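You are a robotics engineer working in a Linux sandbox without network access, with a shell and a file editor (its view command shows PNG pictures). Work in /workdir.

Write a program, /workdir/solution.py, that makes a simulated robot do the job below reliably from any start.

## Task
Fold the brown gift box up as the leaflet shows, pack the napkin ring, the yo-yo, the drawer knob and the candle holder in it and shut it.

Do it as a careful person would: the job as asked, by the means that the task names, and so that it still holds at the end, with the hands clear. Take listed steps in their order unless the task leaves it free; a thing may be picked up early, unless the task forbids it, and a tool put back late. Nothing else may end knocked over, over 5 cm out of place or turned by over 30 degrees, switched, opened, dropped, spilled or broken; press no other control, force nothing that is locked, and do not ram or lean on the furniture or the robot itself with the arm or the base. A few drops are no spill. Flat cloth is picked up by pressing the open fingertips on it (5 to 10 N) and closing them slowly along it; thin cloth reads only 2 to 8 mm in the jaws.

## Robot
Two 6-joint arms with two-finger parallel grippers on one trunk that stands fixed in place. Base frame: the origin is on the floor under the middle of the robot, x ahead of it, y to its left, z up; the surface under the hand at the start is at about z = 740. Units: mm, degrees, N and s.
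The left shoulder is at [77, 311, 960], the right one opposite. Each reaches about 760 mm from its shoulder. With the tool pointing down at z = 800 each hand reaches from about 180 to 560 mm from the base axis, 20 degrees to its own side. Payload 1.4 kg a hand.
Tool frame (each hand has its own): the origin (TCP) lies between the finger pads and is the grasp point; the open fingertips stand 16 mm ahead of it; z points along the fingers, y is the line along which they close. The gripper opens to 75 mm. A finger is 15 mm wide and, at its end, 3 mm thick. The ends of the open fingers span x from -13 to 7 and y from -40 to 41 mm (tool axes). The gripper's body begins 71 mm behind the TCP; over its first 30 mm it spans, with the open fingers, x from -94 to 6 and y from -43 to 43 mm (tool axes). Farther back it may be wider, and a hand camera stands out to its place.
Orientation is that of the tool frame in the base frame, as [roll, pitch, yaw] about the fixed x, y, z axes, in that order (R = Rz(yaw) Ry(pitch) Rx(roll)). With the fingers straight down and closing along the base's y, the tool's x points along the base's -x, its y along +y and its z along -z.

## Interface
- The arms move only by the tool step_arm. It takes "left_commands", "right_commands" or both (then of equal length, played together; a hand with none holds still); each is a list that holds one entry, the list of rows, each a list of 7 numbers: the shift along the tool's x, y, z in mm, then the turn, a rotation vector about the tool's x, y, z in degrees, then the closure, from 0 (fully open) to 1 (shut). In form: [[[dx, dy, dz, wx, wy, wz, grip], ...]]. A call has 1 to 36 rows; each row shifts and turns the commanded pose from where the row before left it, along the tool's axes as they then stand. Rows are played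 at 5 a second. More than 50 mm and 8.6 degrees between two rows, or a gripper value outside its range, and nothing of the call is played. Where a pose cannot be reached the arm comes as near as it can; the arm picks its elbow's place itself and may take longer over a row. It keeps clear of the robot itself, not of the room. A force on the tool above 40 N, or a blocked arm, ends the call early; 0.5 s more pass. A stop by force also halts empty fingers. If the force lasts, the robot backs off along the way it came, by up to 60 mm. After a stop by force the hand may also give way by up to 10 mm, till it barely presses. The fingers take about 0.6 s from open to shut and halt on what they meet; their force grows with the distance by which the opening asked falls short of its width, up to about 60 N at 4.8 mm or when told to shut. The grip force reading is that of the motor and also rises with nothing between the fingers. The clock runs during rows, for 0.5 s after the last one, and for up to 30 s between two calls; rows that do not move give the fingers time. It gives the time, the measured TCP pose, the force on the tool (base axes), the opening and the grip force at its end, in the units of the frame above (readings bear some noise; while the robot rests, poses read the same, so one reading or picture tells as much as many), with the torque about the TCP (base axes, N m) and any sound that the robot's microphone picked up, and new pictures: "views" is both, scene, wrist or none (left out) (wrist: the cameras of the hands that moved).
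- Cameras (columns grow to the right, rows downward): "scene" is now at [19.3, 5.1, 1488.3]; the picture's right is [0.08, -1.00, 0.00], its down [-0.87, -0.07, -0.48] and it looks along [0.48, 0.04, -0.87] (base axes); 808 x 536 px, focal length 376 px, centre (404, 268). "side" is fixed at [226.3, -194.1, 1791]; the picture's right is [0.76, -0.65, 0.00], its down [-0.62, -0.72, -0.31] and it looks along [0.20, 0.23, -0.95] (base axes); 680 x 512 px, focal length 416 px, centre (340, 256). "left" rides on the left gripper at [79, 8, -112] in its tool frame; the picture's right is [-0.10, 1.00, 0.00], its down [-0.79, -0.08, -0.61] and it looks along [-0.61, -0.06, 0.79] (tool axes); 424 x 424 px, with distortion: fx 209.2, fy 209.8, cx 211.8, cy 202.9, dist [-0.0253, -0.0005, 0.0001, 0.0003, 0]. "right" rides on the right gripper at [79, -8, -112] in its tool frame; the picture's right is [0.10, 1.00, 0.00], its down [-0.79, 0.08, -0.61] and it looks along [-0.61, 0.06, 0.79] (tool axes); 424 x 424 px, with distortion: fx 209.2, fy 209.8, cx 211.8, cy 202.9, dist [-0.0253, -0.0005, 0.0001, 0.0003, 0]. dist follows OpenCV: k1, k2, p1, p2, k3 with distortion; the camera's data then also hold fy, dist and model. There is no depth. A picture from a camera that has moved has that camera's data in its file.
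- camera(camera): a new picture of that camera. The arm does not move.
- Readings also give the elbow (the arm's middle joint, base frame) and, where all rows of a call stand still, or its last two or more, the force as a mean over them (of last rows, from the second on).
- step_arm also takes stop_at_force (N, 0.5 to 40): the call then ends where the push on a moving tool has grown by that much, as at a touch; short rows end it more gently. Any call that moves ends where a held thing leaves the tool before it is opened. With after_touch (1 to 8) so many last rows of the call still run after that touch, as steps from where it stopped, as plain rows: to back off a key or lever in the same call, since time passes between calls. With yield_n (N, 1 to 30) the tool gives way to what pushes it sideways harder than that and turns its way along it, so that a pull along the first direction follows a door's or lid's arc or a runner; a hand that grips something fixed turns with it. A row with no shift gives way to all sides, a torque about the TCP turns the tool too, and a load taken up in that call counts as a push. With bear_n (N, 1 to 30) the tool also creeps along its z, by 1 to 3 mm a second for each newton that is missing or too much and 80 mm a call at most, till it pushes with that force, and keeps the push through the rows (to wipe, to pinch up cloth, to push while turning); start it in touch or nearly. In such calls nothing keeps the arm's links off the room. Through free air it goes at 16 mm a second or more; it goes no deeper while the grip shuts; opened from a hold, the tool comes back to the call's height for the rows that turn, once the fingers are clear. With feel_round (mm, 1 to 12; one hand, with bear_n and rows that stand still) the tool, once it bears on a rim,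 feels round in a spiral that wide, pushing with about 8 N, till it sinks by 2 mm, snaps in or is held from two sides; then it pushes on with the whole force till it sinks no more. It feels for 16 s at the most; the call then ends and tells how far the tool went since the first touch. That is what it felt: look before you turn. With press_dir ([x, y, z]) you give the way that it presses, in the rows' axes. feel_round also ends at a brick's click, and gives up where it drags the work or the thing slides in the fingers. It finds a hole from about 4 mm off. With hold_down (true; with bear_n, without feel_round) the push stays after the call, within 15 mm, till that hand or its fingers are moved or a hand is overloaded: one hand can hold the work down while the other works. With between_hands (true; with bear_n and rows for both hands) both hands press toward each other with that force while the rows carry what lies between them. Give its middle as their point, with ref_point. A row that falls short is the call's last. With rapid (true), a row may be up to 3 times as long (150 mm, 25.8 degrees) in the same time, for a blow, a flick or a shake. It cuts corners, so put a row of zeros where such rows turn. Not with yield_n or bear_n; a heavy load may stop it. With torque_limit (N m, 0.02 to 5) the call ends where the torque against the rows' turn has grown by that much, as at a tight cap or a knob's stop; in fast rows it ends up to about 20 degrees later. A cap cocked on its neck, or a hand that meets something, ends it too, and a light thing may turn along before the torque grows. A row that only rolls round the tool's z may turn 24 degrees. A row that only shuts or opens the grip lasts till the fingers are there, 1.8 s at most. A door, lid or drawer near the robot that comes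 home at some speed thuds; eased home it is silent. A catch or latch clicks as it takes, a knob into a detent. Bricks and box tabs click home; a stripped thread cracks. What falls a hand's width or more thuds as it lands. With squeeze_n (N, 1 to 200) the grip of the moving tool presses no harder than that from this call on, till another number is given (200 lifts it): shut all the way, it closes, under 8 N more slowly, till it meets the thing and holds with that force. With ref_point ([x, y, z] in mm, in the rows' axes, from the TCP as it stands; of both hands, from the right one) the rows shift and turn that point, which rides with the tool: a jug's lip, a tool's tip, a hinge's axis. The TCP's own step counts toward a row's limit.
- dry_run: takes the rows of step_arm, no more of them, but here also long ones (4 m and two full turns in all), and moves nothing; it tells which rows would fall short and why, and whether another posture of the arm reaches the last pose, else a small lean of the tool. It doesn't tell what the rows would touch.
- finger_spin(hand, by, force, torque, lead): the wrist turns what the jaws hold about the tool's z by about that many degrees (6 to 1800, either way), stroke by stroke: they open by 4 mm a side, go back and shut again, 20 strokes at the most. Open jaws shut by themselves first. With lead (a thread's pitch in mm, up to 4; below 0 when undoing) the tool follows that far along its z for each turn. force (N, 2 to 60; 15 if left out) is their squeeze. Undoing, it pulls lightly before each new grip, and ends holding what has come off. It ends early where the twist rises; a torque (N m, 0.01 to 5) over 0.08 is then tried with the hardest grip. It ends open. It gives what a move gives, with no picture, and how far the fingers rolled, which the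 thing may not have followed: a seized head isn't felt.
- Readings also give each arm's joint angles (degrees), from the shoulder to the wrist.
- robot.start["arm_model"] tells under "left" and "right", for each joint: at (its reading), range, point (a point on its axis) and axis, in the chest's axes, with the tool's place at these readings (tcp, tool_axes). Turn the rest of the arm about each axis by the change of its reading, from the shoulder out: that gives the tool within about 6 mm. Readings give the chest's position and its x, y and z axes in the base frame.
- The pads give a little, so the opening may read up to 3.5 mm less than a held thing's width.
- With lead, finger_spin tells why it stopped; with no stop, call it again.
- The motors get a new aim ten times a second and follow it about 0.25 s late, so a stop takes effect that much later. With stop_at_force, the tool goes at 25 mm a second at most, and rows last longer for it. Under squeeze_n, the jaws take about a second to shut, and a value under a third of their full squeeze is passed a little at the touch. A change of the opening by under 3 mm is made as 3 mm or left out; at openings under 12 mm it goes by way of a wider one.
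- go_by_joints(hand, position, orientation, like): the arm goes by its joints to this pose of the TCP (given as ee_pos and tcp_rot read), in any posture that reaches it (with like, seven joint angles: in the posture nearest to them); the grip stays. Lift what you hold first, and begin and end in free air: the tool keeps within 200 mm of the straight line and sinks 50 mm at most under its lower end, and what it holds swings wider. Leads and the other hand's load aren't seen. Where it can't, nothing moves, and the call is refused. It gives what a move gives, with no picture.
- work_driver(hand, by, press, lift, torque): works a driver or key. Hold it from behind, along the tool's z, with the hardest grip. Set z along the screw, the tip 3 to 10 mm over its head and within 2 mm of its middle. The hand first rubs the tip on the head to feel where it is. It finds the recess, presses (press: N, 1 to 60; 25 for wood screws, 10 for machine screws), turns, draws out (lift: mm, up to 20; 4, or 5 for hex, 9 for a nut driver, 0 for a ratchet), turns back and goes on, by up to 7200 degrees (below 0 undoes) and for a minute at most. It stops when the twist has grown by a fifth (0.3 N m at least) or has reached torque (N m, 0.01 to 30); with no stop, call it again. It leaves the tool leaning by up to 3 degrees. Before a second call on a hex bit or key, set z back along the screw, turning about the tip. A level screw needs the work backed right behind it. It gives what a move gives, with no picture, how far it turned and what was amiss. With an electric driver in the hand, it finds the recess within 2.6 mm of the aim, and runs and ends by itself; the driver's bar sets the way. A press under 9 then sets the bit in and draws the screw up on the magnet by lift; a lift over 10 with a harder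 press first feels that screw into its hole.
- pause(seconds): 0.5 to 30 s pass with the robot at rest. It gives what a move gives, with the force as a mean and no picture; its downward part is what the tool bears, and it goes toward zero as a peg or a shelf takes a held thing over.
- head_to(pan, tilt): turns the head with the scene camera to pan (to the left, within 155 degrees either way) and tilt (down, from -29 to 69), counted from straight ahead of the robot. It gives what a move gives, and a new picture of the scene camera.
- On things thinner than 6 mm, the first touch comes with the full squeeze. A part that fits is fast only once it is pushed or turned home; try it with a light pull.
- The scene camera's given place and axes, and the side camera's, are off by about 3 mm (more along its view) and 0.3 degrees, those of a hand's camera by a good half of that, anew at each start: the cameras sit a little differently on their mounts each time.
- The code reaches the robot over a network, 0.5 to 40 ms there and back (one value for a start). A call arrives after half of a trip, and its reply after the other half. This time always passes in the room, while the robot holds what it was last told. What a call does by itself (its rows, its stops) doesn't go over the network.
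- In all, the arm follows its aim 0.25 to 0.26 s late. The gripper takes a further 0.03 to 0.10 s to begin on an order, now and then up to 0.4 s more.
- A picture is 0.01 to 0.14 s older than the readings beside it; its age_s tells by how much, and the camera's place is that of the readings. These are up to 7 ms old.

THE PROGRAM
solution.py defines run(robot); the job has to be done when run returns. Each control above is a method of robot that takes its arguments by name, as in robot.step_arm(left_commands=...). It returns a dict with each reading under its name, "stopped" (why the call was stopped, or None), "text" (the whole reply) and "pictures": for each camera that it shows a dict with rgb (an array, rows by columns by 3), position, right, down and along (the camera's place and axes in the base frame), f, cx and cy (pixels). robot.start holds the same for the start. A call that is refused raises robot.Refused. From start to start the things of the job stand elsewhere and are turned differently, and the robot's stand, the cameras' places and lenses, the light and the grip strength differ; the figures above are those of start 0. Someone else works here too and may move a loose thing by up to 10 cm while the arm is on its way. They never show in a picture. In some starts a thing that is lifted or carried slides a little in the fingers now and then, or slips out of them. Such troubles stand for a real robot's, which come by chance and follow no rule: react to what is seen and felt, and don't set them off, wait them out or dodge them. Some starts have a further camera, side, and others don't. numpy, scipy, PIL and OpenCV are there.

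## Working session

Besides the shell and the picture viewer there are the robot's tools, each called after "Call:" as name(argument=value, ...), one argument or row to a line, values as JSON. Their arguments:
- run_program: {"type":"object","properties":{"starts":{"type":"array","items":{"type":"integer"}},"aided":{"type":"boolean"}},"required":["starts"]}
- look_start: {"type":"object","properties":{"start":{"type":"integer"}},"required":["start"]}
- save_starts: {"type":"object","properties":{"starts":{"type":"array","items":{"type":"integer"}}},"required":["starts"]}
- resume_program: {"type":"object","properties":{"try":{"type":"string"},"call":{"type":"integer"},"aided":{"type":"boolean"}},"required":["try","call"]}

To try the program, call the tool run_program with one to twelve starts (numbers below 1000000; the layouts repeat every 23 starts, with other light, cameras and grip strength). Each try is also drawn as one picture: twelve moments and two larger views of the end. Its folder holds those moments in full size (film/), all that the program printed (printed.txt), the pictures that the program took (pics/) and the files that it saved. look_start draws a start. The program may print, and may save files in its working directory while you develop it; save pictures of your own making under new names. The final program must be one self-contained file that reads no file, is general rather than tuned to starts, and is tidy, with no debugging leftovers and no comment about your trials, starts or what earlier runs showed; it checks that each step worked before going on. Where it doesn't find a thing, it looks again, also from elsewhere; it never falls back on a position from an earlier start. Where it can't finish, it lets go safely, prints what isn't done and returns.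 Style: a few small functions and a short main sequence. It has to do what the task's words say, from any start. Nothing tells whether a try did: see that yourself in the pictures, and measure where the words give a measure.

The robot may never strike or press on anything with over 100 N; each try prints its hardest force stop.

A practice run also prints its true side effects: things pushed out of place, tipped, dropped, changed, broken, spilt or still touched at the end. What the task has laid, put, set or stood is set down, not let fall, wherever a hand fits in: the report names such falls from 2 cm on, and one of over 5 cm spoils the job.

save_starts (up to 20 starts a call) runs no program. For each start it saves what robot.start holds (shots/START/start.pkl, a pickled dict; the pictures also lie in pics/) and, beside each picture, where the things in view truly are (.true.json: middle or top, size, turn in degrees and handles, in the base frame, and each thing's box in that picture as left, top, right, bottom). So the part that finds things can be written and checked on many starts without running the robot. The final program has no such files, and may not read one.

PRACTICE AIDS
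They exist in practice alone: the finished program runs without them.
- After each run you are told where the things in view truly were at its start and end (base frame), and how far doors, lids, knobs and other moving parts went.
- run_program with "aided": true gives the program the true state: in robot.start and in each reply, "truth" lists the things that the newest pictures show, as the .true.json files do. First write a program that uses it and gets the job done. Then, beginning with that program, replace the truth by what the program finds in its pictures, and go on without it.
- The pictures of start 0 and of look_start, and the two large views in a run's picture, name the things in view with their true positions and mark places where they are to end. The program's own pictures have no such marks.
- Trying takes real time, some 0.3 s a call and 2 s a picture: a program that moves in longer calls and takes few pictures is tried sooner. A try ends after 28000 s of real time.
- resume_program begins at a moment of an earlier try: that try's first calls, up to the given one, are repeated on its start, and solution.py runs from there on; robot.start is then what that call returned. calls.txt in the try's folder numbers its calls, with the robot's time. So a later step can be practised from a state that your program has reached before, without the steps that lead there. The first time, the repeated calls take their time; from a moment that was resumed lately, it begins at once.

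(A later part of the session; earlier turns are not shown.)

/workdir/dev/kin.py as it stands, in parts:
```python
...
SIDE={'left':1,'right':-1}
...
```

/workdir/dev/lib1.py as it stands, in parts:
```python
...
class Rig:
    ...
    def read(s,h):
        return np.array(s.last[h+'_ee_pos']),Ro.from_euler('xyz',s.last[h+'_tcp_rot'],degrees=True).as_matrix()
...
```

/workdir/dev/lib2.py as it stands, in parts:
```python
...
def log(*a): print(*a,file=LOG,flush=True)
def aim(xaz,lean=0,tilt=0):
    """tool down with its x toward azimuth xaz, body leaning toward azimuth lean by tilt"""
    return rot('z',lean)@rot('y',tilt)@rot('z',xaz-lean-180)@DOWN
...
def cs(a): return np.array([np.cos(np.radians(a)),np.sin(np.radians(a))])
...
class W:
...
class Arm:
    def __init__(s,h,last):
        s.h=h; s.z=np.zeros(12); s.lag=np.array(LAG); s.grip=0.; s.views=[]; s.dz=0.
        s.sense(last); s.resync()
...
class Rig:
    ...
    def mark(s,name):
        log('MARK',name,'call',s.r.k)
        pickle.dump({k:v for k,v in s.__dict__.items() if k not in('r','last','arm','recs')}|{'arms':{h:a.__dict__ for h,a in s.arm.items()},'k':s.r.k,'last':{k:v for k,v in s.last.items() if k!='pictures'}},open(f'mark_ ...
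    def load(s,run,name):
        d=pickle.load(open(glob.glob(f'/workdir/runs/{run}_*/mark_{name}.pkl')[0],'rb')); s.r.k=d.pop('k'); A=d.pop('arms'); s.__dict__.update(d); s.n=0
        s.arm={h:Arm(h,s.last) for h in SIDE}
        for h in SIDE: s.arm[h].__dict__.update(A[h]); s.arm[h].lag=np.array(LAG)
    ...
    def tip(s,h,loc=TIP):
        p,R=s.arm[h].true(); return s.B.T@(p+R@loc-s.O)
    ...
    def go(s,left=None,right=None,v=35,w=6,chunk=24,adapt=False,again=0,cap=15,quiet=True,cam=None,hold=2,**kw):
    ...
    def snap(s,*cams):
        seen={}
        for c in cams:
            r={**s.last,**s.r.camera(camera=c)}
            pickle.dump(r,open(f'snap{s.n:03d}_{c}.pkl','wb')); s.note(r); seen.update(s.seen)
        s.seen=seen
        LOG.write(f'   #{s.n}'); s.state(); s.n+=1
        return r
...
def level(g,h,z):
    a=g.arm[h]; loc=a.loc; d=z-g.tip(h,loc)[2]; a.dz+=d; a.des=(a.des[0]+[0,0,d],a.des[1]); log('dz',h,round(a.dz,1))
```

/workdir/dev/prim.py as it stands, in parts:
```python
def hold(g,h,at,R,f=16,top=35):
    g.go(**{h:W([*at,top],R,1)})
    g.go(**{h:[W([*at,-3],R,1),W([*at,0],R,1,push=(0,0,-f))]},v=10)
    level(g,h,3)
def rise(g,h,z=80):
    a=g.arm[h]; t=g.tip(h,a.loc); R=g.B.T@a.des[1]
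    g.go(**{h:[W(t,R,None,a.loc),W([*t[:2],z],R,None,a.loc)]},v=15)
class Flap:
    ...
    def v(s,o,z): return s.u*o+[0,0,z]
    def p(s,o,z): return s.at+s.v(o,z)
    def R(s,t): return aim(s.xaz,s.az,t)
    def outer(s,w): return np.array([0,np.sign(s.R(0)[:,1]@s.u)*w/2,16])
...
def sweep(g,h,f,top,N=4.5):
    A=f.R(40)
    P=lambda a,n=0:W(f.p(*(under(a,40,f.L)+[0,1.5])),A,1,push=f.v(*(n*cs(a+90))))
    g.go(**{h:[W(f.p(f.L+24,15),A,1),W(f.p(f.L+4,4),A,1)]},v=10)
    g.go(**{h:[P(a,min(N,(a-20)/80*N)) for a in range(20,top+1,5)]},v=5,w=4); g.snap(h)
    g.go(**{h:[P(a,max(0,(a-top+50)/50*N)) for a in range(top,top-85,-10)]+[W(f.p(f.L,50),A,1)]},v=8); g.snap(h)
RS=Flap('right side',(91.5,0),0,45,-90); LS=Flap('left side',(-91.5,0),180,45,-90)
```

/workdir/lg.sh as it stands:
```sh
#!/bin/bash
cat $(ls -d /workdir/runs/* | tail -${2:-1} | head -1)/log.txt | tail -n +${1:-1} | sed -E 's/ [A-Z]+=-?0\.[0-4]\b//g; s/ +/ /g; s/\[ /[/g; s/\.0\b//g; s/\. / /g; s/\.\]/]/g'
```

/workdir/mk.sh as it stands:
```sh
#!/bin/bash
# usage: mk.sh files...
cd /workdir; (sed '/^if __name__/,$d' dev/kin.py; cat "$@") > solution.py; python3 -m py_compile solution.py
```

Call:
resume_program(
  try="018_start3",
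  call=10,
  aided=true,
)

```text
start 3: the program ran to its end; ended at 86 s after 56 calls; force stops 0; side effects: none; picture: runs/028_start3/film.png
truly, at the start (base frame, mm): brown gift box middle [391.0, -45.0, 741.0], turned -92.0 degrees; napkin ring middle [543.0, 216.0, 754.0], turned -150.0 degrees; brown gift box inside top [393.0, -45.0, 743.0], turned -92.0 degrees; yo-yo middle [321.0, 174.0, 754.0], turned -76.0 degrees; drawer knob middle [587.0, -268.0, 753.0], turned -73.0 degrees; candle holder middle [376.0, -261.0, 753.0], turned 103.0 degrees; brown gift box left front ear middle [308.0, 71.0, 741.0], turned to -0.0 degrees (shut 90.0, open 0.0); brown gift box right front ear middle [301.0, -157.0, 741.0], turned to -0.0 degrees (shut 90.0, open 0.0); brown gift box inner wall middle [256.0, -42.0, 741.0], turned to -0.0 degrees (shut 90.0, open 0.0); brown gift box left side middle [394.0, 69.0, 741.0], turned to 0.0 degrees (shut 90.0, open 0.0); brown gift box wall top middle [281.0, -42.0, 741.0], turned to -0.0 degrees (shut 90.0, open 0.0); brown gift box right side middle [388.0, -159.0, 741.0], turned to 0.0 degrees (shut 90.0, open 0.0); brown gift box front wall middle [307.0, -43.0, 741.0], turned to -0.0 degrees (shut 90.0, open 0.0); brown gift box right back ear middle [472.0, -161.0, 741.0], turned to 0.0 degrees (shut 90.0, open 0.0); brown gift box left back ear middle [478.0, 66.0, 741.0], turned to 0.0 degrees (shut 90.0, open 0.0); brown gift box back wall middle [476.0, -48.0, 741.0], turned to -0.0 degrees (shut 90.0, open 0.0)
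truly, at the end (base frame, mm): brown gift box middle [391.0, -58.0, 742.0], turned -90.0 degrees; napkin ring middle [543.0, 216.0, 754.0], turned -150.0 degrees; brown gift box inside top [393.0, -58.0, 743.0], turned -90.0 degrees; yo-yo middle [321.0, 174.0, 754.0], turned -76.0 degrees; drawer knob middle [587.0, -268.0, 753.0], turned -73.0 degrees; candle holder middle [376.0, -261.0, 753.0], turned 103.0 degrees; brown gift box left side middle [391.0, 56.0, 742.0], turned to -0.0 degrees (shut 90.0, open 0.0); brown gift box front wall middle [307.0, -58.0, 742.0], turned to 0.0 degrees (shut 90.0, open 0.0); brown gift box left back ear middle [475.0, 56.0, 742.0], turned to 0.0 degrees (shut 90.0, open 0.0); brown gift box back wall middle [475.0, -58.0, 742.0], turned to -0.0 degrees (shut 90.0, open 0.0); brown gift box left front ear middle [305.0, 56.0, 742.0], turned to 0.0 degrees (shut 90.0, open 0.0); brown gift box wall top middle [281.0, -58.0, 742.0], turned to -0.0 degrees (shut 90.0, open 0.0); brown gift box right side middle [391.0, -172.0, 742.0], turned to 0.0 degrees (shut 90.0, open 0.0); brown gift box inner wall middle [256.0, -58.0, 742.0], turned to -0.0 degrees (shut 90.0, open 0.0); brown gift box right front ear middle [304.0, -172.0, 742.0], turned to 0.0 degrees (shut 90.0, open 0.0); brown gift box right back ear middle [475.0, -172.0, 742.0], turned to 0.0 degrees (shut 90.0, open 0.0)
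truly, parts that move: brown gift box left front ear turns from 90 (shut) to 0 (open) degrees: -0 at the start, -0 to -0 on the way, 0 at the end; brown gift box right front ear turns from 90 (shut) to 0 (open) degrees: -0 at the start, -0 to -0 on the way, 0 at the end; brown gift box inner wall turns from 90 (shut) to 0 (open) degrees: -0 at the start, -0 to -0 on the way, -0 at the end; brown gift box left side turns from 90 (shut) to 0 (open) degrees: 0 at the start, 0 to 0 on the way, -0 at the end; brown gift box wall top turns from 90 (shut) to 0 (open) degrees: -0 at the start, -0 to -0 on the way, -0 at the end; brown gift box right side turns from 90 (shut) to 0 (open) degrees: 0 at the start, 0 to 9.3 on the way, 0 at the end; brown gift box front wall turns from 90 (shut) to 0 (open) degrees: -0 at the start, -0 to -0 on the way, 0 at the end; brown gift box right back ear turns from 90 (shut) to 0 (open) degrees: 0 at the start, 0 to 0 on the way, 0 at the end
```

```bash
cd /workdir; ./lg.sh
```

```text
9 | l [-1 -0 37] e[-1 -0 2] F[-2 -4 -0] w0
12 | l [-3 -3 -2] e[-3 -3 -2] F[1 1 12] w0
dz left 4.9
15 | r [147 -3 21] e[0 -3 1] F[0 -3 1] w30
17 | r [150 -3 -6] e[4 -3 -2] F[-1 1 -0] w30
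dz right 5.7
20 | r [137 -4 -0] e[2 -4 -0] F[4 -2 6] w30
 #0 BOX [391, -45, 741] -92 0 
21 | r [137 -2 2] e[2 -2 -5] F[5 0 -2] w30
 #1 BOX [391, -45, 741] -92 0 RS=3
23 | r [137 -2 7] e[4 -2 -8] F[6 1 -4] w30
 #2 BOX [391, -45, 741] -92 0 RS=9
25 | r [111 2 21] e[-19 2 -1] F[-1 0 -2] w30
 #3 BOX [391, -45, 741] -92 0 
27 | r [109 4 26] e[-16 4 -2] F[0 1 -2] w30
 #4 BOX [391, -45, 741] -92 0 
28 | r [106 0 29] e[-14 0 -5] F[0 -0 -2] w30
 #5 BOX [391, -45, 741] -92 0 
30 | r [102 -3 31] e[-12 -3 -7] F[1 0 -2] w30
 #6 BOX [391, -45, 741] -92 0 
33 | r [160 -0 25] e[1 -0 -0] F[-0 -0 1] w30
 #7 BOX [391, -45, 741] -92 0 
35 | r [140 0 4] e[-0 0 0] F[-0 1 2] w0
42 | r [65 -2 16] e[1 -2 -6] F[0 0 2] w0
 #8 BOX [391, -45, 741] -92 0 
46 | r [138 -2 47] e[1 -2 -3] F[-1 0 -2] w0
 #9 BOX [391, -45, 741] -92 0 
50 | l [-4 -7 77] e[-1 -3 -3] F[0 0 -2] w0
 TEXT ['right hand out of reach, approached as far as the arm can: row 4 (row 4: the arm would meet the other arm; short by 7 mm and 1 degrees)']
51 | r [3 1 74] e[3 1 4] F[2 -4 1] w0
STOP
 TEXT ['right hand out of reach, approached as far as the arm can: row 3 (row 3: the arm would meet the other arm; short by 9 mm and 0 degrees)']
52 | r [7 -2 45] e[7 -2 45] F[-1 1 1] w0
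STOP
dz right -36.2
55 | l [-149 -2 14] e[-2 -2 -6] F[2 2 -1] w30
58 | l [-147 -1 2] e[-1 -1 6] F[1 2 5] w30
dz left 3.1
60 | l [-128 -5 2] e[7 -5 2] F[-1 -1 1] w30
 #10 BOX [391, -56, 742] -90 0 
61 | l [-122 0 7] e[13 0 -0] F[-0 -0 -2] w30
 #11 BOX [391, -58, 742] -90 0 
63 | l [-120 -2 14] e[13 -2 -1] F[-1 -0 -2] w30
 #12 BOX [391, -58, 742] -90 0 
65 | l [-116 0 19] e[14 0 -3] F[-1 0 -2] w30
 #13 BOX [391, -58, 742] -90 0 
67 | l [-110 0 26] e[16 0 -2] F[-1 0 -1] w30
 #14 BOX [391, -58, 742] -90 0 
68 | l [-106 -3 30] e[14 -3 -4] F[-1 -1 -2] w30
 #15 BOX [391, -58, 742] -90 0 
70 | l [-101 -1 35] e[12 -1 -3] F[-1 -1 -1] w30
 #16 BOX [391, -58, 742] -90 0 
73 | l [-160 -4 21] e[-1 -4 -4] F[2 3 -1] w30
 #17 BOX [391, -58, 742] -90 0 
75 | l [-144 -1 3] e[-4 -1 -1] F[-1 -3 2] w0
82 | l [-65 -5 14] e[-1 -5 -8] F[-1 -3 2] w0
 #18 BOX [391, -58, 742] -90 0 
86 | l [-137 -3 45] e[-1 -3 -5] F[2 2 -1] w0
 #19 BOX [391, -58, 742] -90 0 
MARK sides call 65
 #20 BOX [391, -58, 742] -90 0 
```

```bash
cd /workdir; cat >> dev/prim.py <<'E'
def away(g,h,d=120,z=120):
    a=g.arm[h]; t=g.tip(h,a.loc); R=g.B.T@a.des[1]
    g.go(**{h:[W(t,R,None,a.loc),W([*t[:2],70],R,None,a.loc),W(t*[1,1,0]+g.B.T@[0,SIDE[h]*d,z],R,None,a.loc)]},v=25)
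def farlift(g,h,f,span,N=6,w=30,top=50,show=0):
    A=f.R(12); F=f.outer(w); G=1-w/75; L=f.L; r=span+L-1
    g.go(**{h:W(f.p(L+12,20),A,G,F)},again=1)
    g.go(**{h:[W(f.p(L+12,-6),A,G,F),W(f.p(L+12,-5),A,G,F,push=(0,0,-4))]},v=6)
    level(g,h,0)
    g.go(**{h:[W(f.p(L-2,0),A,G,F,push=(0,0,-4)),W(f.p(L-2,0),A,G,F,push=f.v(-N,-3))]},v=4)
    P=lambda a,t=12,n=N,d=0:W(f.p(*((r-d)*cs(a)-[span,0])),f.R(t),G,F,push=f.v(*(-n*cs(a))))
    if show:
        g.snap(h)
        for a in (3,6,10,20,30,40,50): g.go(**{h:[P(a)]},v=8); g.snap(h)
    else: g.go(**{h:[P(a) for a in range(0,top+1,5)]},v=8); g.snap(h)
    g.go(**{h:[P(top,90-top,1,0),P(top,90-top,0,22)]},v=8); g.snap(h)
    Q=lambda a,b,n=0,G=1:W(f.p(*(span*cs(a)-[span,-1.5]+(L-22)*cs(b))),f.R(90-b),G,push=(0,0,-n))
    g.go(**{h:Q(top,top)},hold=4); g.snap(h); log('width',g.arm[h].width)
    g.go(**{h:[Q(top*(1-u),top+u*(90-top),4*u) for u in np.linspace(0,1,11)]},v=15); g.snap(h)
    for b in (110,125,140):
        g.go(**{h:[Q(0,b,5)]},v=5,w=4); g.snap(h)
    g.go(**{h:[Q(0,110,5),Q(0,80,3),Q(0,80,0,.6)]},v=5); g.snap(h)
    rise(g,h); g.snap(h)
E
cat > dev/e9.py <<'E'
def run(robot):
    g=Rig(robot); g.load('018','cal'); g.frozen=1
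    hold(g,'left',[-114,0],aim(-90,180,25))
    farlift(g,'right',RS,183,show=1)
    g.mark('rs')
    away(g,'left')
    hold(g,'right',[0,0],aim(-90,0,25),top=70)
    g.snap('left')
    sweep(g,'left',LS,150)
    g.mark('sides'); g.snap('scene')
E
./mk.sh dev/vis0.py dev/lib2.py dev/prim.py dev/e9.py
```

```text
(no output)
```

Call:
resume_program(
  try="018_start3",
  call=10,
  aided=true,
)

```text
start 3: the program crashed; ended at 43 s after 31 calls; force stops 0; side effects: gift box left side is still touched; picture: runs/029_start3/film.png
truly, at the start (base frame, mm): brown gift box middle [391.0, -45.0, 741.0], turned -92.0 degrees; napkin ring middle [543.0, 216.0, 754.0], turned -150.0 degrees; brown gift box inside top [393.0, -45.0, 743.0], turned -92.0 degrees; yo-yo middle [321.0, 174.0, 754.0], turned -76.0 degrees; drawer knob middle [587.0, -268.0, 753.0], turned -73.0 degrees; candle holder middle [376.0, -261.0, 753.0], turned 103.0 degrees; brown gift box left front ear middle [308.0, 71.0, 741.0], turned to -0.0 degrees (shut 90.0, open 0.0); brown gift box right front ear middle [301.0, -157.0, 741.0], turned to -0.0 degrees (shut 90.0, open 0.0); brown gift box inner wall middle [256.0, -42.0, 741.0], turned to -0.0 degrees (shut 90.0, open 0.0); brown gift box left side middle [394.0, 69.0, 741.0], turned to 0.0 degrees (shut 90.0, open 0.0); brown gift box wall top middle [281.0, -42.0, 741.0], turned to -0.0 degrees (shut 90.0, open 0.0); brown gift box right side middle [388.0, -159.0, 741.0], turned to 0.0 degrees (shut 90.0, open 0.0); brown gift box front wall middle [307.0, -43.0, 741.0], turned to -0.0 degrees (shut 90.0, open 0.0); brown gift box right back ear middle [472.0, -161.0, 741.0], turned to 0.0 degrees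 (shut 90.0, open 0.0); brown gift box left back ear middle [478.0, 66.0, 741.0], turned to 0.0 degrees (shut 90.0, open 0.0); brown gift box back wall middle [476.0, -48.0, 741.0], turned to -0.0 degrees (shut 90.0, open 0.0)
truly, at the end (base frame, mm): brown gift box middle [390.0, -45.0, 745.0], turned -92.0 degrees; napkin ring middle [543.0, 216.0, 754.0], turned -150.0 degrees; brown gift box inside top [392.0, -45.0, 746.0], turned -92.0 degrees; yo-yo middle [321.0, 174.0, 754.0], turned -76.0 degrees; drawer knob middle [587.0, -268.0, 753.0], turned -73.0 degrees; candle holder middle [376.0, -261.0, 753.0], turned 103.0 degrees; brown gift box left side middle [394.0, 69.0, 741.0], turned to 2.1 degrees (shut 90.0, open 0.0); brown gift box right side middle [387.0, -155.0, 762.0], turned to 34.2 degrees (shut 90.0, open 0.0); brown gift box left back ear middle [477.0, 66.0, 742.0], turned to 0.3 degrees (shut 90.0, open 0.0); brown gift box left front ear middle [307.0, 71.0, 742.0], turned to 0.5 degrees (shut 90.0, open 0.0); brown gift box right back ear middle [470.0, -158.0, 761.0], turned to -0.7 degrees (shut 90.0, open 0.0); brown gift box right front ear middle [300.0, -152.0, 761.0], turned to 0.0 degrees (shut 90.0, open 0.0); brown gift box back wall middle [474.0, -48.0, 745.0], turned to 0.0 degrees (shut 90.0, open 0.0); brown gift box front wall middle [306.0, -43.0, 745.0], turned to 0.9 degrees (shut 90.0, open 0.0); brown gift box wall top middle [280.0, -42.0, 746.0], turned to -0.0 degrees (shut 90.0, open 0.0); brown gift box inner wall middle [255.0, -41.0, 746.0], turned to -0.0 degrees (shut 90.0, open 0.0)
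truly, parts that move: brown gift box left front ear turns from 90 (shut) to 0 (open) degrees: -0 at the start, -0 to 0.5 on the way, 0.5 at the end; brown gift box right front ear turns from 90 (shut) to 0 (open) degrees: -0 at the start, -0 to -0 on the way, 0 at the end; brown gift box inner wall turns from 90 (shut) to 0 (open) degrees: -0 at the start, -0 to -0 on the way, -0 at the end; brown gift box left side turns from 90 (shut) to 0 (open) degrees: 0 at the start, 0 to 44.1 on the way, 2.1 at the end; brown gift box wall top turns from 90 (shut) to 0 (open) degrees: -0 at the start, -0 to -0 on the way, -0 at the end; brown gift box right side turns from 90 (shut) to 0 (open) degrees: 0 at the start, 0 to 67.5 on the way, 34.2 at the end; brown gift box front wall turns from 90 (shut) to 0 (open) degrees: -0 at the start, -0 to 0.9 on the way, 0.9 at the end; brown gift box right back ear turns from 90 (shut) to 0 (open) degrees: 0 at the start, -0.7 to 0 on the way, -0.7 at the end
Traceback (most recent call last):
  File "solution.py", line 331, in run
    farlift(g,'right',RS,183,show=1)
    ~~~~~~~^^^^^^^^^^^^^^^^^^^^^^^^^
  File "solution.py", line 325, in farlift
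    g.go(**{h:[Q(0,b,5)]},v=5,w=4); g.snap(h)
    ~~~~^^^^^^^^^^^^^^^^^^^^^^^^^^
  File "solution.py", line 190, in go
    new={h:s.arm[h].rows(*x[max(0,int(np.ceil((k+1)*len(x)/n))-1)]) for h,x in S.items()}
           ~~~~~~~~~~~~~^^^^^^^^^^^^^^^^^^^^^^^^^^^^^^^^^^^^^^^^^^^
  File "solution.py", line 128, in rows
    q=s.joints(p,R); d=q-s.qd
  File "solution.py", line 125, in joints
    if m<1: raise RuntimeError(f'UNREACHABLE {s.h} {p} {q} {m}')
            ^^^^^^^^^^^^^^^^^^^^^^^^^^^^^^^^^^^^^^^^^^^^^^^^^^^^
RuntimeError: UNREACHABLE right [ 388.7 -110.2  770.1] [ 38.6  76.9  42.8  91.1 120.9  49.3] -3.0884573834770492
```

```bash
cd /workdir; ./lg.sh
```

```text
9 | l [-116 1 37] e[-2 1 2] F[-1 -4 0] w0
12 | l [-118 -2 -2] e[-4 -2 -2] F[1 1 11] w0
dz left 5
15 | r [149 -3 22] e[0 -3 2] F[-0 -3 1] w30
17 | r [151 -4 -6] e[2 -4 -1] F[-1 0 1] w30
dz right 6
20 | r [138 -3 -0] e[4 -3 -0] F[6 -4 3] w30
 #0 BOX [391, -45, 741] -92 0 
21 | r [137 -2 9] e[2 -2 -3] F[3 0 -4] w30
 #1 BOX [391, -45, 745] -92 2 LS=2
22 | r [137 -2 20] e[3 -2 -4] F[4 -1 -3] w30
 #2 BOX [391, -45, 749] -92 5 LS=5
24 | r [135 -1 35] e[3 -1 -4] F[4 0 -2] w30
 #3 BOX [391, -44, 755] -92 8 BW=2 LS=8 RS=2
26 | r [126 -1 72] e[4 -1 -5] F[4 -1 -1] w30
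 #4 BOX [391, -41, 769] -92 17 BW=4 LLW=2 LS=17 RS=4
28 | r [112 -1 105] e[7 -1 -8] F[5 -0 -1] w30
 #5 BOX [391, -35, 782] -92 26 BW=7 LLW=4 LS=26 RS=5
30 | r [92 -1 137] e[10 -1 -9] F[4 1 -1] w30
 #6 BOX [391, -28, 795] -92 35 BW=9 LLW=5 LS=34 RS=6
32 | r [65 -4 168] e[10 -4 -6] F[6 -4 2] w30
 #7 BOX [390, -18, 807] -93 45 BW=13 LLW=8 LS=44 RS=8
34 | r [51 -2 154] e[11 -2 -3] F[4 -0 3] w30
 #8 BOX [390, -28, 795] -92 35 BW=9 LLW=6 LS=35 RS=67
36 | r [45 -3 158] e[4 -3 -2] F[1 -1 3] w0
 #9 BOX [390, -26, 797] -92 37 BW=10 LLW=6 LS=37 RS=68
width 0
40 | r [96 -3 18] e[4 -3 -7] F[2 -3 0] w0
 #10 BOX [390, -45, 748] -92 4 LLW=2 LS=4 RS=34
42 | r [84 -3 13] e[0 -3 -10] F[2 -3 1] w0
 #11 BOX [390, -45, 747] -92 3 LS=3 RS=34
43 | r [75 -1 8] e[-3 -1 -12] F[4 -4 2] w0
 #12 BOX [390, -45, 745] -92 2 LS=2 RS=34
```

```bash
cd /workdir; python3 - <<'E'
s=open('dev/prim.py').read()
s=s[:s.index('def farlift')]
s+='''def farlift(g,h,f,span,N=6,w=30,top=55,kink=75,show=0):
    A=f.R(12); F=f.outer(w); G=1-w/75; L=f.L
    g.go(**{h:W(f.p(L+12,20),A,G,F)},again=1)
    g.go(**{h:[W(f.p(L+12,-6),A,G,F),W(f.p(L+12,-5),A,G,F,push=(0,0,-4))]},v=6)
    level(g,h,0)
    g.go(**{h:[W(f.p(L-2,0),A,G,F,push=(0,0,-4)),W(f.p(L-2,0),A,G,F,push=f.v(-N,-3))]},v=4)
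    P=lambda a,b=0,t=12,n=N:W(f.p(*(span*cs(a)-[span,0]+(L-1)*cs(a+b))),f.R(t),G,F,push=f.v(*(-n*cs(a))))
    if show:
        g.snap(h)
        for a in (6,20,40,top): g.go(**{h:[P(x) for x in np.linspace(a/2,a,4)]},v=8); g.snap(h)
    else: g.go(**{h:[P(a) for a in range(0,top+1,5)]},v=8); g.snap(h)
    g.go(**{h:[P(top-5,kink/2,20,4),P(top-12,kink,30,3)]},v=6); g.snap(h)
    g.go(**{h:[P(top-20,25,30,0),P(10,15,30,0),W(f.p(L+25,50),f.R(30),G,F)]},v=15); g.snap(h)
def ear(g,h,e,top=150,lean=12,z=28,r=34,show=0):
    s=1 if h=='right' else -1
    R=aim(-90,-90+s*25,22)
    def P(t,out=0):
        d=np.array([-np.sin(np.radians(t)),e*np.cos(np.radians(t))]); n=np.array([np.cos(np.radians(t)),e*np.sin(np.radians(t))])
        p=np.array([91.5+44*np.sin(np.radians(lean)),e*58.2])+r*d+(1.5+out+11.5*abs(n[1])+6*abs(n[0]))*n+[-3,5]*np.array([1,0])
        return W([s*p[0],p[1],z],R,1)
    up=lambda w:W(w.at+[0,0,40],R,1)
    g.go(**{h:[up(P(0,12)),P(0,12)]},v=25)
    if show:
        for t in (45,90,120,top): g.go(**{h:[P(x) for x in np.linspace(t-40,t,5)]},v=6); g.snap(h)
    else: g.go(**{h:[P(t) for t in range(0,top+1,10)]},v=6); g.snap(h)
    g.go(**{h:[P(t) for t in range(top,59,-15)]+[up(P(60))]},v=12); g.snap(h)
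'''
open('dev/prim.py','w').write(s)
E
cat > dev/e9.py <<'E'
def run(robot):
    g=Rig(robot); g.load('018','cal'); g.frozen=1
    hold(g,'left',[-114,0],aim(-90,180,25))
    farlift(g,'right',RS,183)
    g.mark('rs')
    rise(g,'left',70); g.snap('right')
    hold(g,'left',[0,0],aim(-90,180,25),top=70)
    sweep(g,'right',RS,150)
    away(g,'left')
    hold(g,'right',[20,0],aim(-90,0,25),top=70)
    sweep(g,'left',LS,150)
    g.mark('sides')
    rise(g,'left')
    ear(g,'left',-1,show=1)
    ear(g,'left',1,show=1)
    g.snap('scene')
E
./mk.sh dev/vis0.py dev/lib2.py dev/prim.py dev/e9.py
```

```text
(no output)
```

Call:
resume_program(
  try="018_start3",
  call=10,
  aided=true,
)

```text
start 3: the program ran to its end; ended at 108 s after 56 calls; force stops 0; side effects: gift box is still touched; picture: runs/030_start3/film.png
truly, at the start (base frame, mm): brown gift box middle [391.0, -45.0, 741.0], turned -92.0 degrees; napkin ring middle [543.0, 216.0, 754.0], turned -150.0 degrees; brown gift box inside top [393.0, -45.0, 743.0], turned -92.0 degrees; yo-yo middle [321.0, 174.0, 754.0], turned -76.0 degrees; drawer knob middle [587.0, -268.0, 753.0], turned -73.0 degrees; candle holder middle [376.0, -261.0, 753.0], turned 103.0 degrees; brown gift box left front ear middle [308.0, 71.0, 741.0], turned to -0.0 degrees (shut 90.0, open 0.0); brown gift box right front ear middle [301.0, -157.0, 741.0], turned to -0.0 degrees (shut 90.0, open 0.0); brown gift box inner wall middle [256.0, -42.0, 741.0], turned to -0.0 degrees (shut 90.0, open 0.0); brown gift box left side middle [394.0, 69.0, 741.0], turned to 0.0 degrees (shut 90.0, open 0.0); brown gift box wall top middle [281.0, -42.0, 741.0], turned to -0.0 degrees (shut 90.0, open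 0.0); brown gift box right side middle [388.0, -159.0, 741.0], turned to 0.0 degrees (shut 90.0, open 0.0); brown gift box front wall middle [307.0, -43.0, 741.0], turned to -0.0 degrees (shut 90.0, open 0.0); brown gift box right back ear middle [472.0, -161.0, 741.0], turned to 0.0 degrees (shut 90.0, open 0.0); brown gift box left back ear middle [478.0, 66.0, 741.0], turned to 0.0 degrees (shut 90.0, open 0.0); brown gift box back wall middle [476.0, -48.0, 741.0], turned to -0.0 degrees (shut 90.0, open 0.0)
truly, at the end (base frame, mm): brown gift box middle [389.0, -48.0, 741.0], turned -92.0 degrees; napkin ring middle [543.0, 216.0, 754.0], turned -150.0 degrees; brown gift box inside top [391.0, -48.0, 743.0], turned -92.0 degrees; yo-yo middle [321.0, 174.0, 754.0], turned -76.0 degrees; drawer knob middle [587.0, -268.0, 753.0], turned -73.0 degrees; candle holder middle [376.0, -261.0, 753.0], turned 103.0 degrees; brown gift box left back ear middle [477.0, 48.0, 763.0], turned to -1.5 degrees (shut 90.0, open 0.0); brown gift box right side middle [385.0, -145.0, 763.0], turned to 74.1 degrees (shut 90.0, open 0.0); brown gift box front wall middle [305.0, -44.0, 742.0], turned to 0.0 degrees (shut 90.0, open 0.0); brown gift box back wall middle [473.0, -51.0, 742.0], turned to 0.1 degrees (shut 90.0, open 0.0); brown gift box left side middle [393.0, 50.0, 763.0], turned to 72.7 degrees (shut 90.0, open 0.0); brown gift box wall top middle [279.0, -43.0, 742.0], turned to -0.0 degrees (shut 90.0, open 0.0); brown gift box right front ear middle [298.0, -142.0, 763.0], turned to -1.0 degrees (shut 90.0, open 0.0); brown gift box right back ear middle [468.0, -149.0, 763.0], turned to -1.0 degrees (shut 90.0, open 0.0); brown gift box left lid wing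 middle [559.0, 49.0, 742.0], turned to 1.2 degrees (shut 90.0, open 0.0); brown gift box lid middle [552.0, -54.0, 742.0], turned to -0.1 degrees (shut 90.0, open 0.0)
truly, parts that move: brown gift box left front ear turns from 90 (shut) to 0 (open) degrees: -0 at the start, -7.1 to 5.6 on the way, 1.2 at the end; brown gift box right front ear turns from 90 (shut) to 0 (open) degrees: -0 at the start, -7.5 to -0 on the way, -1 at the end; brown gift box inner wall turns from 90 (shut) to 0 (open) degrees: -0 at the start, -0 to -0 on the way, -0 at the end; brown gift box left side turns from 90 (shut) to 0 (open) degrees: 0 at the start, 0 to 138.2 on the way, 72.7 at the end; brown gift box wall top turns from 90 (shut) to 0 (open) degrees: -0 at the start, -0 to -0 on the way, -0 at the end; brown gift box right side turns from 90 (shut) to 0 (open) degrees: 0 at the start, 0 to 138.6 on the way, 74.1 at the end; brown gift box front wall turns from 90 (shut) to 0 (open) degrees: -0 at the start, -0 to 0.5 on the way, 0 at the end; brown gift box right back ear turns from 90 (shut) to 0 (open) degrees: 0 at the start, -7.5 to 0 on the way, -1 at the end
```

```bash
cd /workdir; ./lg.sh
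```

```text
9 | l [-116 0 37] e[-2 0 2] F[-1 -4 -0] w0
12 | l [-117 -2 -2] e[-3 -2 -2] F[0 1 12] w0
dz left 4.9
15 | r [149 -2 22] e[0 -2 2] F[2 -3 1] w30
17 | r [150 -3 -6] e[2 -3 -1] F[-0 0 -0] w30
dz right 5.7
20 | r [138 -2 -0] e[4 -2 -0] F[5 -2 3] w30
28 | r [52 -4 179] e[14 -4 -7] F[7 -5 0] w30
 #0 BOX [389, -14, 812] -94 49 BW=13 LLW=9 LS=48 RS=10
30 | r [25 1 170] e[3 1 6] F[-0 0 1] w30
 #1 BOX [389, -46, 745] -92 2 LS=2 RS=25
34 | r [163 1 51] e[2 1 1] F[-1 -1 1] w30
 #2 BOX [389, -46, 745] -92 2 LS=2 RS=25
MARK rs call 23
37 | l [-116 -5 69] e[0 -1 -1] F[-0 0 -2] w0
 #3 BOX [389, -46, 742] -92 0 LS=10 RS=25
39 | l [3 -2 71] e[3 -2 1] F[-3 -5 0] w0
43 | l [2 -3 3] e[2 -3 3] F[1 3 16] w0
dz left 4.6
45 | r [140 0 5] e[-0 0 1] F[1 1 1] w0
52 | r [73 -2 22] e[9 -2 0] F[6 -2 8] w0
 #4 BOX [389, -46, 741] -92 0 LS=10 RBE=-8 RFE=-8 RS=139
56 | r [138 -1 48] e[2 -1 -2] F[-0 1 -2] w0
 #5 BOX [389, -46, 741] -92 0 LS=10 RS=74
60 | l [-120 -11 117] e[-2 -3 -3] F[1 3 -0] w0
62 | r [18 -2 71] e[-2 -2 1] F[1 -3 1] w0
66 | r [20 -4 -1] e[-0 -4 -1] F[-0 3 15] w0
dz right 9.5
70 | l [-146 -2 4] e[-5 -2 0] F[-2 -2 2] w0
77 | l [-76 -2 23] e[-12 -2 1] F[-8 -5 8] w0
 #6 BOX [389, -46, 741] -92 0 LBE=-7 LFE=-7 LS=138 RS=74
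80 | l [-138 -3 46] e[-1 -3 -4] F[2 2 -1] w0
 #7 BOX [389, -46, 741] -92 0 LS=74 RS=74
MARK sides call 42
82 | l [-139 -6 78] e[-1 -3 -2] F[1 -0 -1] w0
 TEXT ["left hand out of reach, approached as far as the arm can: row 9 (row 9: the arm would meet the robot's body; short by 13 mm and 0 degrees)"]
85 | l [-123 -99 38] e[-6 -7 10] F[-1 1 1] w0
STOP
 TEXT ["left hand out of reach, approached as far as the arm can: row 1 (row 1: the arm would meet the robot's body; short by 11 mm and 1 degrees)"]
85 | l [-120 -95 39] e[-36 -3 11] F[-1 0 2] w0
STOP
 #8 BOX [389, -46, 741] -92 0 LS=74 RS=74
 TEXT ["left hand out of reach, approached as far as the arm can: row 1 (row 1: the arm would meet the robot's body; short by 11 mm and 1 degrees)"]
86 | l [-116 -94 38] e[-53 -23 10] F[0 0 1] w0
STOP
 #9 BOX [389, -46, 741] -92 0 LS=74 RS=74
 TEXT ["left hand out of reach, approached as far as the arm can: row 1 (row 1: the arm would meet the robot's body; short by 7 mm and 1 degrees)"]
87 | l [-117 -94 38] e[-56 -40 10] F[-0 0 2] w0
STOP
 #10 BOX [389, -46, 741] -92 0 LS=74 RS=74
 TEXT ["left hand out of reach, approached as far as the arm can: row 1 (row 1: the arm would meet the robot's body; short by 8 mm and 1 degrees)"]
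88 | l [-117 -94 38] e[-47 -59 10] F[-1 -0 2] w0
STOP
 #11 BOX [389, -46, 741] -92 0 LS=74 RS=74
 TEXT ["left hand out of reach, approached as far as the arm can: row 13 (row 13: the arm would meet the robot's body; short by 7 mm and 0 degrees)"]
91 | l [-91 -79 17] e[-15 9 -51] F[0 3 -2] w0
STOP
 #12 BOX [387, -47, 741] -92 0 LFE=6 LS=98 RS=74
94 | l [-97 86 35] e[20 -6 7] F[-0 -0 2] w0
96 | l [-60 86 39] e[23 -6 11] F[-3 -4 1] w0
 #13 BOX [389, -48, 741] -92 0 LS=73 RS=74
99 | l [-44 63 33] e[19 -9 5] F[1 4 -1] w0
 #14 BOX [389, -48, 741] -92 0 LS=73 RS=74
101 | l [-42 47 32] e[19 -7 4] F[2 4 -1] w0
 #15 BOX [389, -48, 741] -92 0 LS=73 RS=74
104 | l [-51 26 33] e[19 -9 5] F[2 4 -1] w0
 #16 BOX [389, -48, 741] -92 0 LS=73 RS=74
108 | l [-58 81 73] e[17 -7 5] F[1 -1 -3] w0
 #17 BOX [389, -48, 741] -92 0 LS=73 RS=74
 #18 BOX [389, -48, 741] -92 0 LS=73 RS=74
```

```bash
cd /workdir; cat > dev/e10.py <<'E'
def run(robot):
    g=Rig(robot); g.load('018','cal'); g.frozen=1
    away(g,'left',150)
    R=lambda a:aim(-70+a,0,0)
    g.go(right=[W([30,0,60],R(0),0),W([30,0,30],R(0),0)])
    g.go(right=[W([30,0,-3],R(0),0),W([30,0,0],R(0),0,push=(0,0,-8))],v=10); g.snap('right')
    g.go(right=W([30,0,0],R(-30),0,push=(0,0,-8)),w=3); g.snap('right')
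    g.go(right=W([30,0,0],R(0),0,push=(0,0,-8)),w=3); g.snap('right')
    g.go(right=W([0,40,0],R(0),0,push=(0,0,-8)),v=6); g.snap('right')
    g.go(right=W([0,40,0],R(0),0,push=(0,0,-3)),v=6); g.snap('right')
    g.go(right=W([0,40,0],R(30),0,push=(0,0,-3)),w=3); g.snap('right')
    g.go(right=W([30,0,0],R(0),0,push=(0,0,-3)),v=6,w=3); g.snap('right')
    rise(g,'right')
    g.frozen=0; g.snap('right'); g.frozen=1
    A=aim(-90,180,20); Bq=aim(-90,0,20)
    g.go(W([-75,0,30],A,1),W([75,0,30],Bq,1))
    def two(a,d,f,z=0,**kw):
        p=np.r_[75*cs(a),0]; d=np.r_[d,z]
        return W(d-p,A,1,push=(0,0,-f)),W(d+p,Bq,1,push=(0,0,-f))
    g.go(*two(0,(0,0),0,-3),v=10); g.go(*two(0,(0,0),5)); g.snap('right')
    for a0,a1,d in ((0,30,(0,0)),(30,0,(0,0)),(0,0,(-40,30))):
        ws=[two(a,d,5) for a in np.linspace(a0,a1,5)]
        g.go([w[0] for w in ws],[w[1] for w in ws],v=6); g.snap('right')
E
./mk.sh dev/vis0.py dev/lib2.py dev/prim.py dev/e10.py
```

```text
(no output)
```

Call:
resume_program(
  try="018_start3",
  call=10,
  aided=true,
)

```text
start 3: the program crashed; ended at 7 s after 0 calls; force stops 0; side effects: none; picture: runs/031_start3/film.png
truly, at the start (base frame, mm): brown gift box middle [391.0, -45.0, 741.0], turned -92.0 degrees; napkin ring middle [543.0, 216.0, 754.0], turned -150.0 degrees; brown gift box inside top [393.0, -45.0, 743.0], turned -92.0 degrees; yo-yo middle [321.0, 174.0, 754.0], turned -76.0 degrees; drawer knob middle [587.0, -268.0, 753.0], turned -73.0 degrees; candle holder middle [376.0, -261.0, 753.0], turned 103.0 degrees; brown gift box left front ear middle [308.0, 71.0, 741.0], turned to -0.0 degrees (shut 90.0, open 0.0); brown gift box right front ear middle [301.0, -157.0, 741.0], turned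 to -0.0 degrees (shut 90.0, open 0.0); brown gift box inner wall middle [256.0, -42.0, 741.0], turned to -0.0 degrees (shut 90.0, open 0.0); brown gift box left side middle [394.0, 69.0, 741.0], turned to 0.0 degrees (shut 90.0, open 0.0); brown gift box wall top middle [281.0, -42.0, 741.0], turned to -0.0 degrees (shut 90.0, open 0.0); brown gift box right side middle [388.0, -159.0, 741.0], turned to 0.0 degrees (shut 90.0, open 0.0); brown gift box front wall middle [307.0, -43.0, 741.0], turned to -0.0 degrees (shut 90.0, open 0.0); brown gift box right back ear middle [472.0, -161.0, 741.0], turned to 0.0 degrees (shut 90.0, open 0.0); brown gift box left back ear middle [478.0, 66.0, 741.0], turned to 0.0 degrees (shut 90.0, open 0.0); brown gift box back wall middle [476.0, -48.0, 741.0], turned to -0.0 degrees (shut 90.0, open 0.0)
truly, at the end (base frame, mm): brown gift box middle [391.0, -45.0, 741.0], turned -92.0 degrees; napkin ring middle [543.0, 216.0, 754.0], turned -150.0 degrees; brown gift box inside top [393.0, -45.0, 743.0], turned -92.0 degrees; yo-yo middle [321.0, 174.0, 754.0], turned -76.0 degrees; drawer knob middle [587.0, -268.0, 753.0], turned -73.0 degrees; candle holder middle [376.0, -261.0, 753.0], turned 103.0 degrees; brown gift box right front ear middle [301.0, -157.0, 741.0], turned to -0.0 degrees (shut 90.0, open 0.0); brown gift box left front ear middle [308.0, 71.0, 741.0], turned to -0.0 degrees (shut 90.0, open 0.0); brown gift box front wall middle [307.0, -43.0, 741.0], turned to -0.0 degrees (shut 90.0, open 0.0); brown gift box wall top middle [281.0, -42.0, 741.0], turned to -0.0 degrees (shut 90.0, open 0.0); brown gift box inner wall middle [256.0, -42.0, 741.0], turned to -0.0 degrees (shut 90.0, open 0.0); brown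 gift box left side middle [394.0, 69.0, 741.0], turned to 0.0 degrees (shut 90.0, open 0.0); brown gift box right side middle [388.0, -159.0, 741.0], turned to 0.0 degrees (shut 90.0, open 0.0); brown gift box left back ear middle [478.0, 66.0, 741.0], turned to 0.0 degrees (shut 90.0, open 0.0); brown gift box right back ear middle [472.0, -161.0, 741.0], turned to 0.0 degrees (shut 90.0, open 0.0); brown gift box back wall middle [476.0, -48.0, 741.0], turned to -0.0 degrees (shut 90.0, open 0.0)
truly, parts that move: brown gift box left front ear turns from 90 (shut) to 0 (open) degrees: -0 at the start, -0 to -0 on the way, -0 at the end; brown gift box right front ear turns from 90 (shut) to 0 (open) degrees: -0 at the start, -0 to -0 on the way, -0 at the end; brown gift box inner wall turns from 90 (shut) to 0 (open) degrees: -0 at the start, -0 to -0 on the way, -0 at the end; brown gift box left side turns from 90 (shut) to 0 (open) degrees: 0 at the start, 0 to 0 on the way, 0 at the end; brown gift box wall top turns from 90 (shut) to 0 (open) degrees: -0 at the start, -0 to -0 on the way, -0 at the end; brown gift box right side turns from 90 (shut) to 0 (open) degrees: 0 at the start, 0 to 0 on the way, 0 at the end; brown gift box front wall turns from 90 (shut) to 0 (open) degrees: -0 at the start, -0 to -0 on the way, -0 at the end; brown gift box right back ear turns from 90 (shut) to 0 (open) degrees: 0 at the start, 0 to 0 on the way, 0 at the end
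Traceback (most recent call last):
  File "solution.py", line 337, in run
    away(g,'left',150)
    ~~~~^^^^^^^^^^^^^^
  File "solution.py", line 307, in away
    a=g.arm[h]; t=g.tip(h,a.loc); R=g.B.T@a.des[1]
                          ^^^^^
AttributeError: 'Arm' object has no attribute 'loc'
```

```bash
cd /workdir; ./lg.sh
```

```text
(no output)
```

```bash
cd /workdir; sed -i 's/s.views=\[\]; s.dz=0./s.views=[]; s.dz=0.; s.loc=TIP/' dev/lib2.py; ./mk.sh dev/vis0.py dev/lib2.py dev/prim.py dev/e10.py
```

```text
(no output)
```

Call:
resume_program(
  try="018_start3",
  call=10,
  aided=true,
)

```text
start 3: the program ran to its end; ended at 47 s after 28 calls; force stops 0; side effects: gift box is still touched; picture: runs/032_start3/film.png
truly, at the start (base frame, mm): brown gift box middle [391.0, -45.0, 741.0], turned -92.0 degrees; napkin ring middle [543.0, 216.0, 754.0], turned -150.0 degrees; brown gift box inside top [393.0, -45.0, 743.0], turned -92.0 degrees; yo-yo middle [321.0, 174.0, 754.0], turned -76.0 degrees; drawer knob middle [587.0, -268.0, 753.0], turned -73.0 degrees; candle holder middle [376.0, -261.0, 753.0], turned 103.0 degrees; brown gift box left front ear middle [308.0, 71.0, 741.0], turned to -0.0 degrees (shut 90.0, open 0.0); brown gift box right front ear middle [301.0, -157.0, 741.0], turned to -0.0 degrees (shut 90.0, open 0.0); brown gift box inner wall middle [256.0, -42.0, 741.0], turned to -0.0 degrees (shut 90.0, open 0.0); brown gift box left side middle [394.0, 69.0, 741.0], turned to 0.0 degrees (shut 90.0, open 0.0); brown gift box wall top middle [281.0, -42.0, 741.0], turned to -0.0 degrees (shut 90.0, open 0.0); brown gift box right side middle [388.0, -159.0, 741.0], turned to 0.0 degrees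 (shut 90.0, open 0.0); brown gift box front wall middle [307.0, -43.0, 741.0], turned to -0.0 degrees (shut 90.0, open 0.0); brown gift box right back ear middle [472.0, -161.0, 741.0], turned to 0.0 degrees (shut 90.0, open 0.0); brown gift box left back ear middle [478.0, 66.0, 741.0], turned to 0.0 degrees (shut 90.0, open 0.0); brown gift box back wall middle [476.0, -48.0, 741.0], turned to -0.0 degrees (shut 90.0, open 0.0)
truly, at the end (base frame, mm): brown gift box middle [415.0, -7.0, 741.0], turned -94.0 degrees; napkin ring middle [543.0, 216.0, 754.0], turned -150.0 degrees; brown gift box inside top [417.0, -7.0, 743.0], turned -94.0 degrees; yo-yo middle [321.0, 174.0, 754.0], turned -76.0 degrees; drawer knob middle [587.0, -268.0, 753.0], turned -73.0 degrees; candle holder middle [376.0, -261.0, 753.0], turned 103.0 degrees; brown gift box left side middle [424.0, 107.0, 742.0], turned to 0.1 degrees (shut 90.0, open 0.0); brown gift box right side middle [407.0, -121.0, 742.0], turned to 0.1 degrees (shut 90.0, open 0.0); brown gift box right back ear middle [490.0, -127.0, 742.0], turned to 0.2 degrees (shut 90.0, open 0.0); brown gift box left back ear middle [507.0, 101.0, 742.0], turned to 0.1 degrees (shut 90.0, open 0.0); brown gift box left front ear middle [337.0, 113.0, 742.0], turned to 0.0 degrees (shut 90.0, open 0.0); brown gift box right front ear middle [320.0, -114.0, 742.0], turned to 0.0 degrees (shut 90.0, open 0.0); brown gift box back wall middle [499.0, -13.0, 742.0], turned to 0.1 degrees (shut 90.0, open 0.0); brown gift box front wall middle [331.0, -1.0, 742.0], turned to 0.1 degrees (shut 90.0, open 0.0); brown gift box wall top middle [305.0, 1.0, 742.0], turned to -0.0 degrees (shut 90.0, open 0.0); brown gift box inner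 wall middle [280.0, 3.0, 742.0], turned to -0.0 degrees (shut 90.0, open 0.0)
truly, parts that move: brown gift box left front ear turns from 90 (shut) to 0 (open) degrees: -0 at the start, -0 to -0 on the way, 0 at the end; brown gift box right front ear turns from 90 (shut) to 0 (open) degrees: -0 at the start, -0 to -0 on the way, 0 at the end; brown gift box inner wall turns from 90 (shut) to 0 (open) degrees: -0 at the start, -0 to -0 on the way, -0 at the end; brown gift box left side turns from 90 (shut) to 0 (open) degrees: 0 at the start, 0 to 0.1 on the way, 0.1 at the end; brown gift box wall top turns from 90 (shut) to 0 (open) degrees: -0 at the start, -0 to -0 on the way, -0 at the end; brown gift box right side turns from 90 (shut) to 0 (open) degrees: 0 at the start, 0 to 0.1 on the way, 0.1 at the end; brown gift box front wall turns from 90 (shut) to 0 (open) degrees: -0 at the start, -0 to 0.1 on the way, 0.1 at the end; brown gift box right back ear turns from 90 (shut) to 0 (open) degrees: 0 at the start, 0 to 0.2 on the way, 0.2 at the end
```

```bash
cd /workdir; ./lg.sh
```

```text
10 | l [-224 -98 121] e[-1 -1 1] F[1 2 -1] w0
12 | r [30 -2 30] e[0 -2 0] F[0 1 2] w75
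15 | r [31 -3 -2] e[1 -3 -2] F[1 -0 1] w75
 #0 BOX [391, -45, 741] -92 0 
18 | r [32 -19 -5] e[2 -19 -5] F[-2 2 6] w75
 #1 BOX [391, -45, 741] -92 0 
21 | r [31 2 -5] e[1 2 -5] F[1 -0 6] w74
 #2 BOX [391, -45, 741] -92 0 
23 | r [18 16 -6] e[18 -24 -6] F[6 -6 6] w74
 #3 BOX [402, -33, 741] -92 0 
25 | r [11 24 -5] e[11 -16 -5] F[4 -4 2] w74
 #4 BOX [408, -28, 741] -93 0 
28 | r [1 37 -7] e[1 -3 -7] F[-3 4 2] w75
 #5 BOX [409, -28, 741] -93 0 
31 | r [27 3 -5] e[-3 3 -5] F[-3 4 1] w75
 #6 BOX [398, -34, 741] -93 0 
33 | r [29 1 76] e[2 -1 -4] F[0 -1 -2] w75
 #7 BOX [398, -34, 741] -93 0 
35 | l [-75 1 30] e[-0 1 -0] F[-1 -4 -0] w0 | r [79 -2 27] e[4 -2 -3] F[-1 4 0] w0
37 | l [-76 -2 1] e[-1 -2 4] F[-0 1 4] w0 | r [77 -1 -1] e[2 -1 2] F[1 0 1] w0
38 | l [-75 -1 0] e[-0 -1 0] F[1 3 2] w0 | r [79 -5 -2] e[4 -5 -2] F[-0 1 0] w0
 #8 BOX [398, -34, 741] -93 0 
41 | l [-73 -12 1] e[-8 26 1] F[-1 6 5] w0 | r [76 8 -5] e[11 -30 -5] F[2 -5 4] w0
 #9 BOX [398, -34, 741] -90 0 
44 | l [-74 -7 0] e[1 -7 0] F[-1 -4 6] w0 | r [77 5 -4] e[2 5 -4] F[-0 4 2] w0
 #10 BOX [397, -34, 741] -89 0 
47 | l [-107 17 -0] e[8 -13 -0] F[0 -5 5] w0 | r [48 19 -5] e[13 -11 -5] F[4 -4 6] w0
 #11 BOX [415, -7, 741] -94 0 
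```

```bash
cd /workdir; python3 - <<'E'
s=open('dev/prim.py').read()
a=s.index("    g.go(**{h:[P(top-5,kink/2"); b=s.index('def ear')
s=s[:a]+'''    g.go(**{h:[P(top,kink/2,20,N),P(top-5,kink,25,N-1)]},v=6); g.snap(h)
    g.go(**{h:[P(top-15,20,25,3),P(5,15,15,2),W(f.p(L+25,25),f.R(15),G,F)]},v=12); g.snap(h)
def reframe(g,*cams):
    g.frozen=0; g.snap(*cams); g.frozen=1
def drag(g,h,to,R):
    hold(g,h,[0,0],R,5)
    d=g.B.T@(np.r_[to,740]-g.O); u=d/np.linalg.norm(d)
    g.go(**{h:[W([0,0,3],R,1,push=4.5*u-[0,0,5]),W(d+[0,0,3],R,1,push=4.5*u-[0,0,5]),W(d+[0,0,3],R,1)]},v=10)
    rise(g,h,50); reframe(g,h)
'''+s[b:]
s=s.replace("top=55,kink=75","top=45,kink=45")
s=s.replace("""[W(f.p(f.L+24,15),A,1),W(f.p(f.L+4,4),A,1)]""","""[W(f.p(f.L+24,15),A,1),W(f.p(f.L+12,1),A,1),W(f.p(f.L-6,1),A,1)]""")
open('dev/prim.py','w').write(s)
E
cat > dev/e9.py <<'E'
def run(robot):
    g=Rig(robot); g.load('018','cal'); g.frozen=1
    away(g,'left',150)
    drag(g,'right',[430,0],aim(-90,0,15))
    away(g,'right',150)
    hold(g,'left',[-114,0],aim(-90,180,25))
    farlift(g,'right',RS,183)
    g.mark('rs')
    rise(g,'left',70); g.snap('right')
    hold(g,'left',[0,0],aim(-90,180,25),top=70)
    sweep(g,'right',RS,160,5.5)
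    away(g,'left')
    hold(g,'right',[20,0],aim(-90,0,25),top=70)
    sweep(g,'left',LS,160,5.5)
    rise(g,'left'); reframe(g,'left')
    g.mark('sides')
    ear(g,'left',-1,show=1)
    ear(g,'left',1,show=1)
    g.snap('scene')
E
./mk.sh dev/vis0.py dev/lib2.py dev/prim.py dev/e9.py
```

```text
(no output)
```

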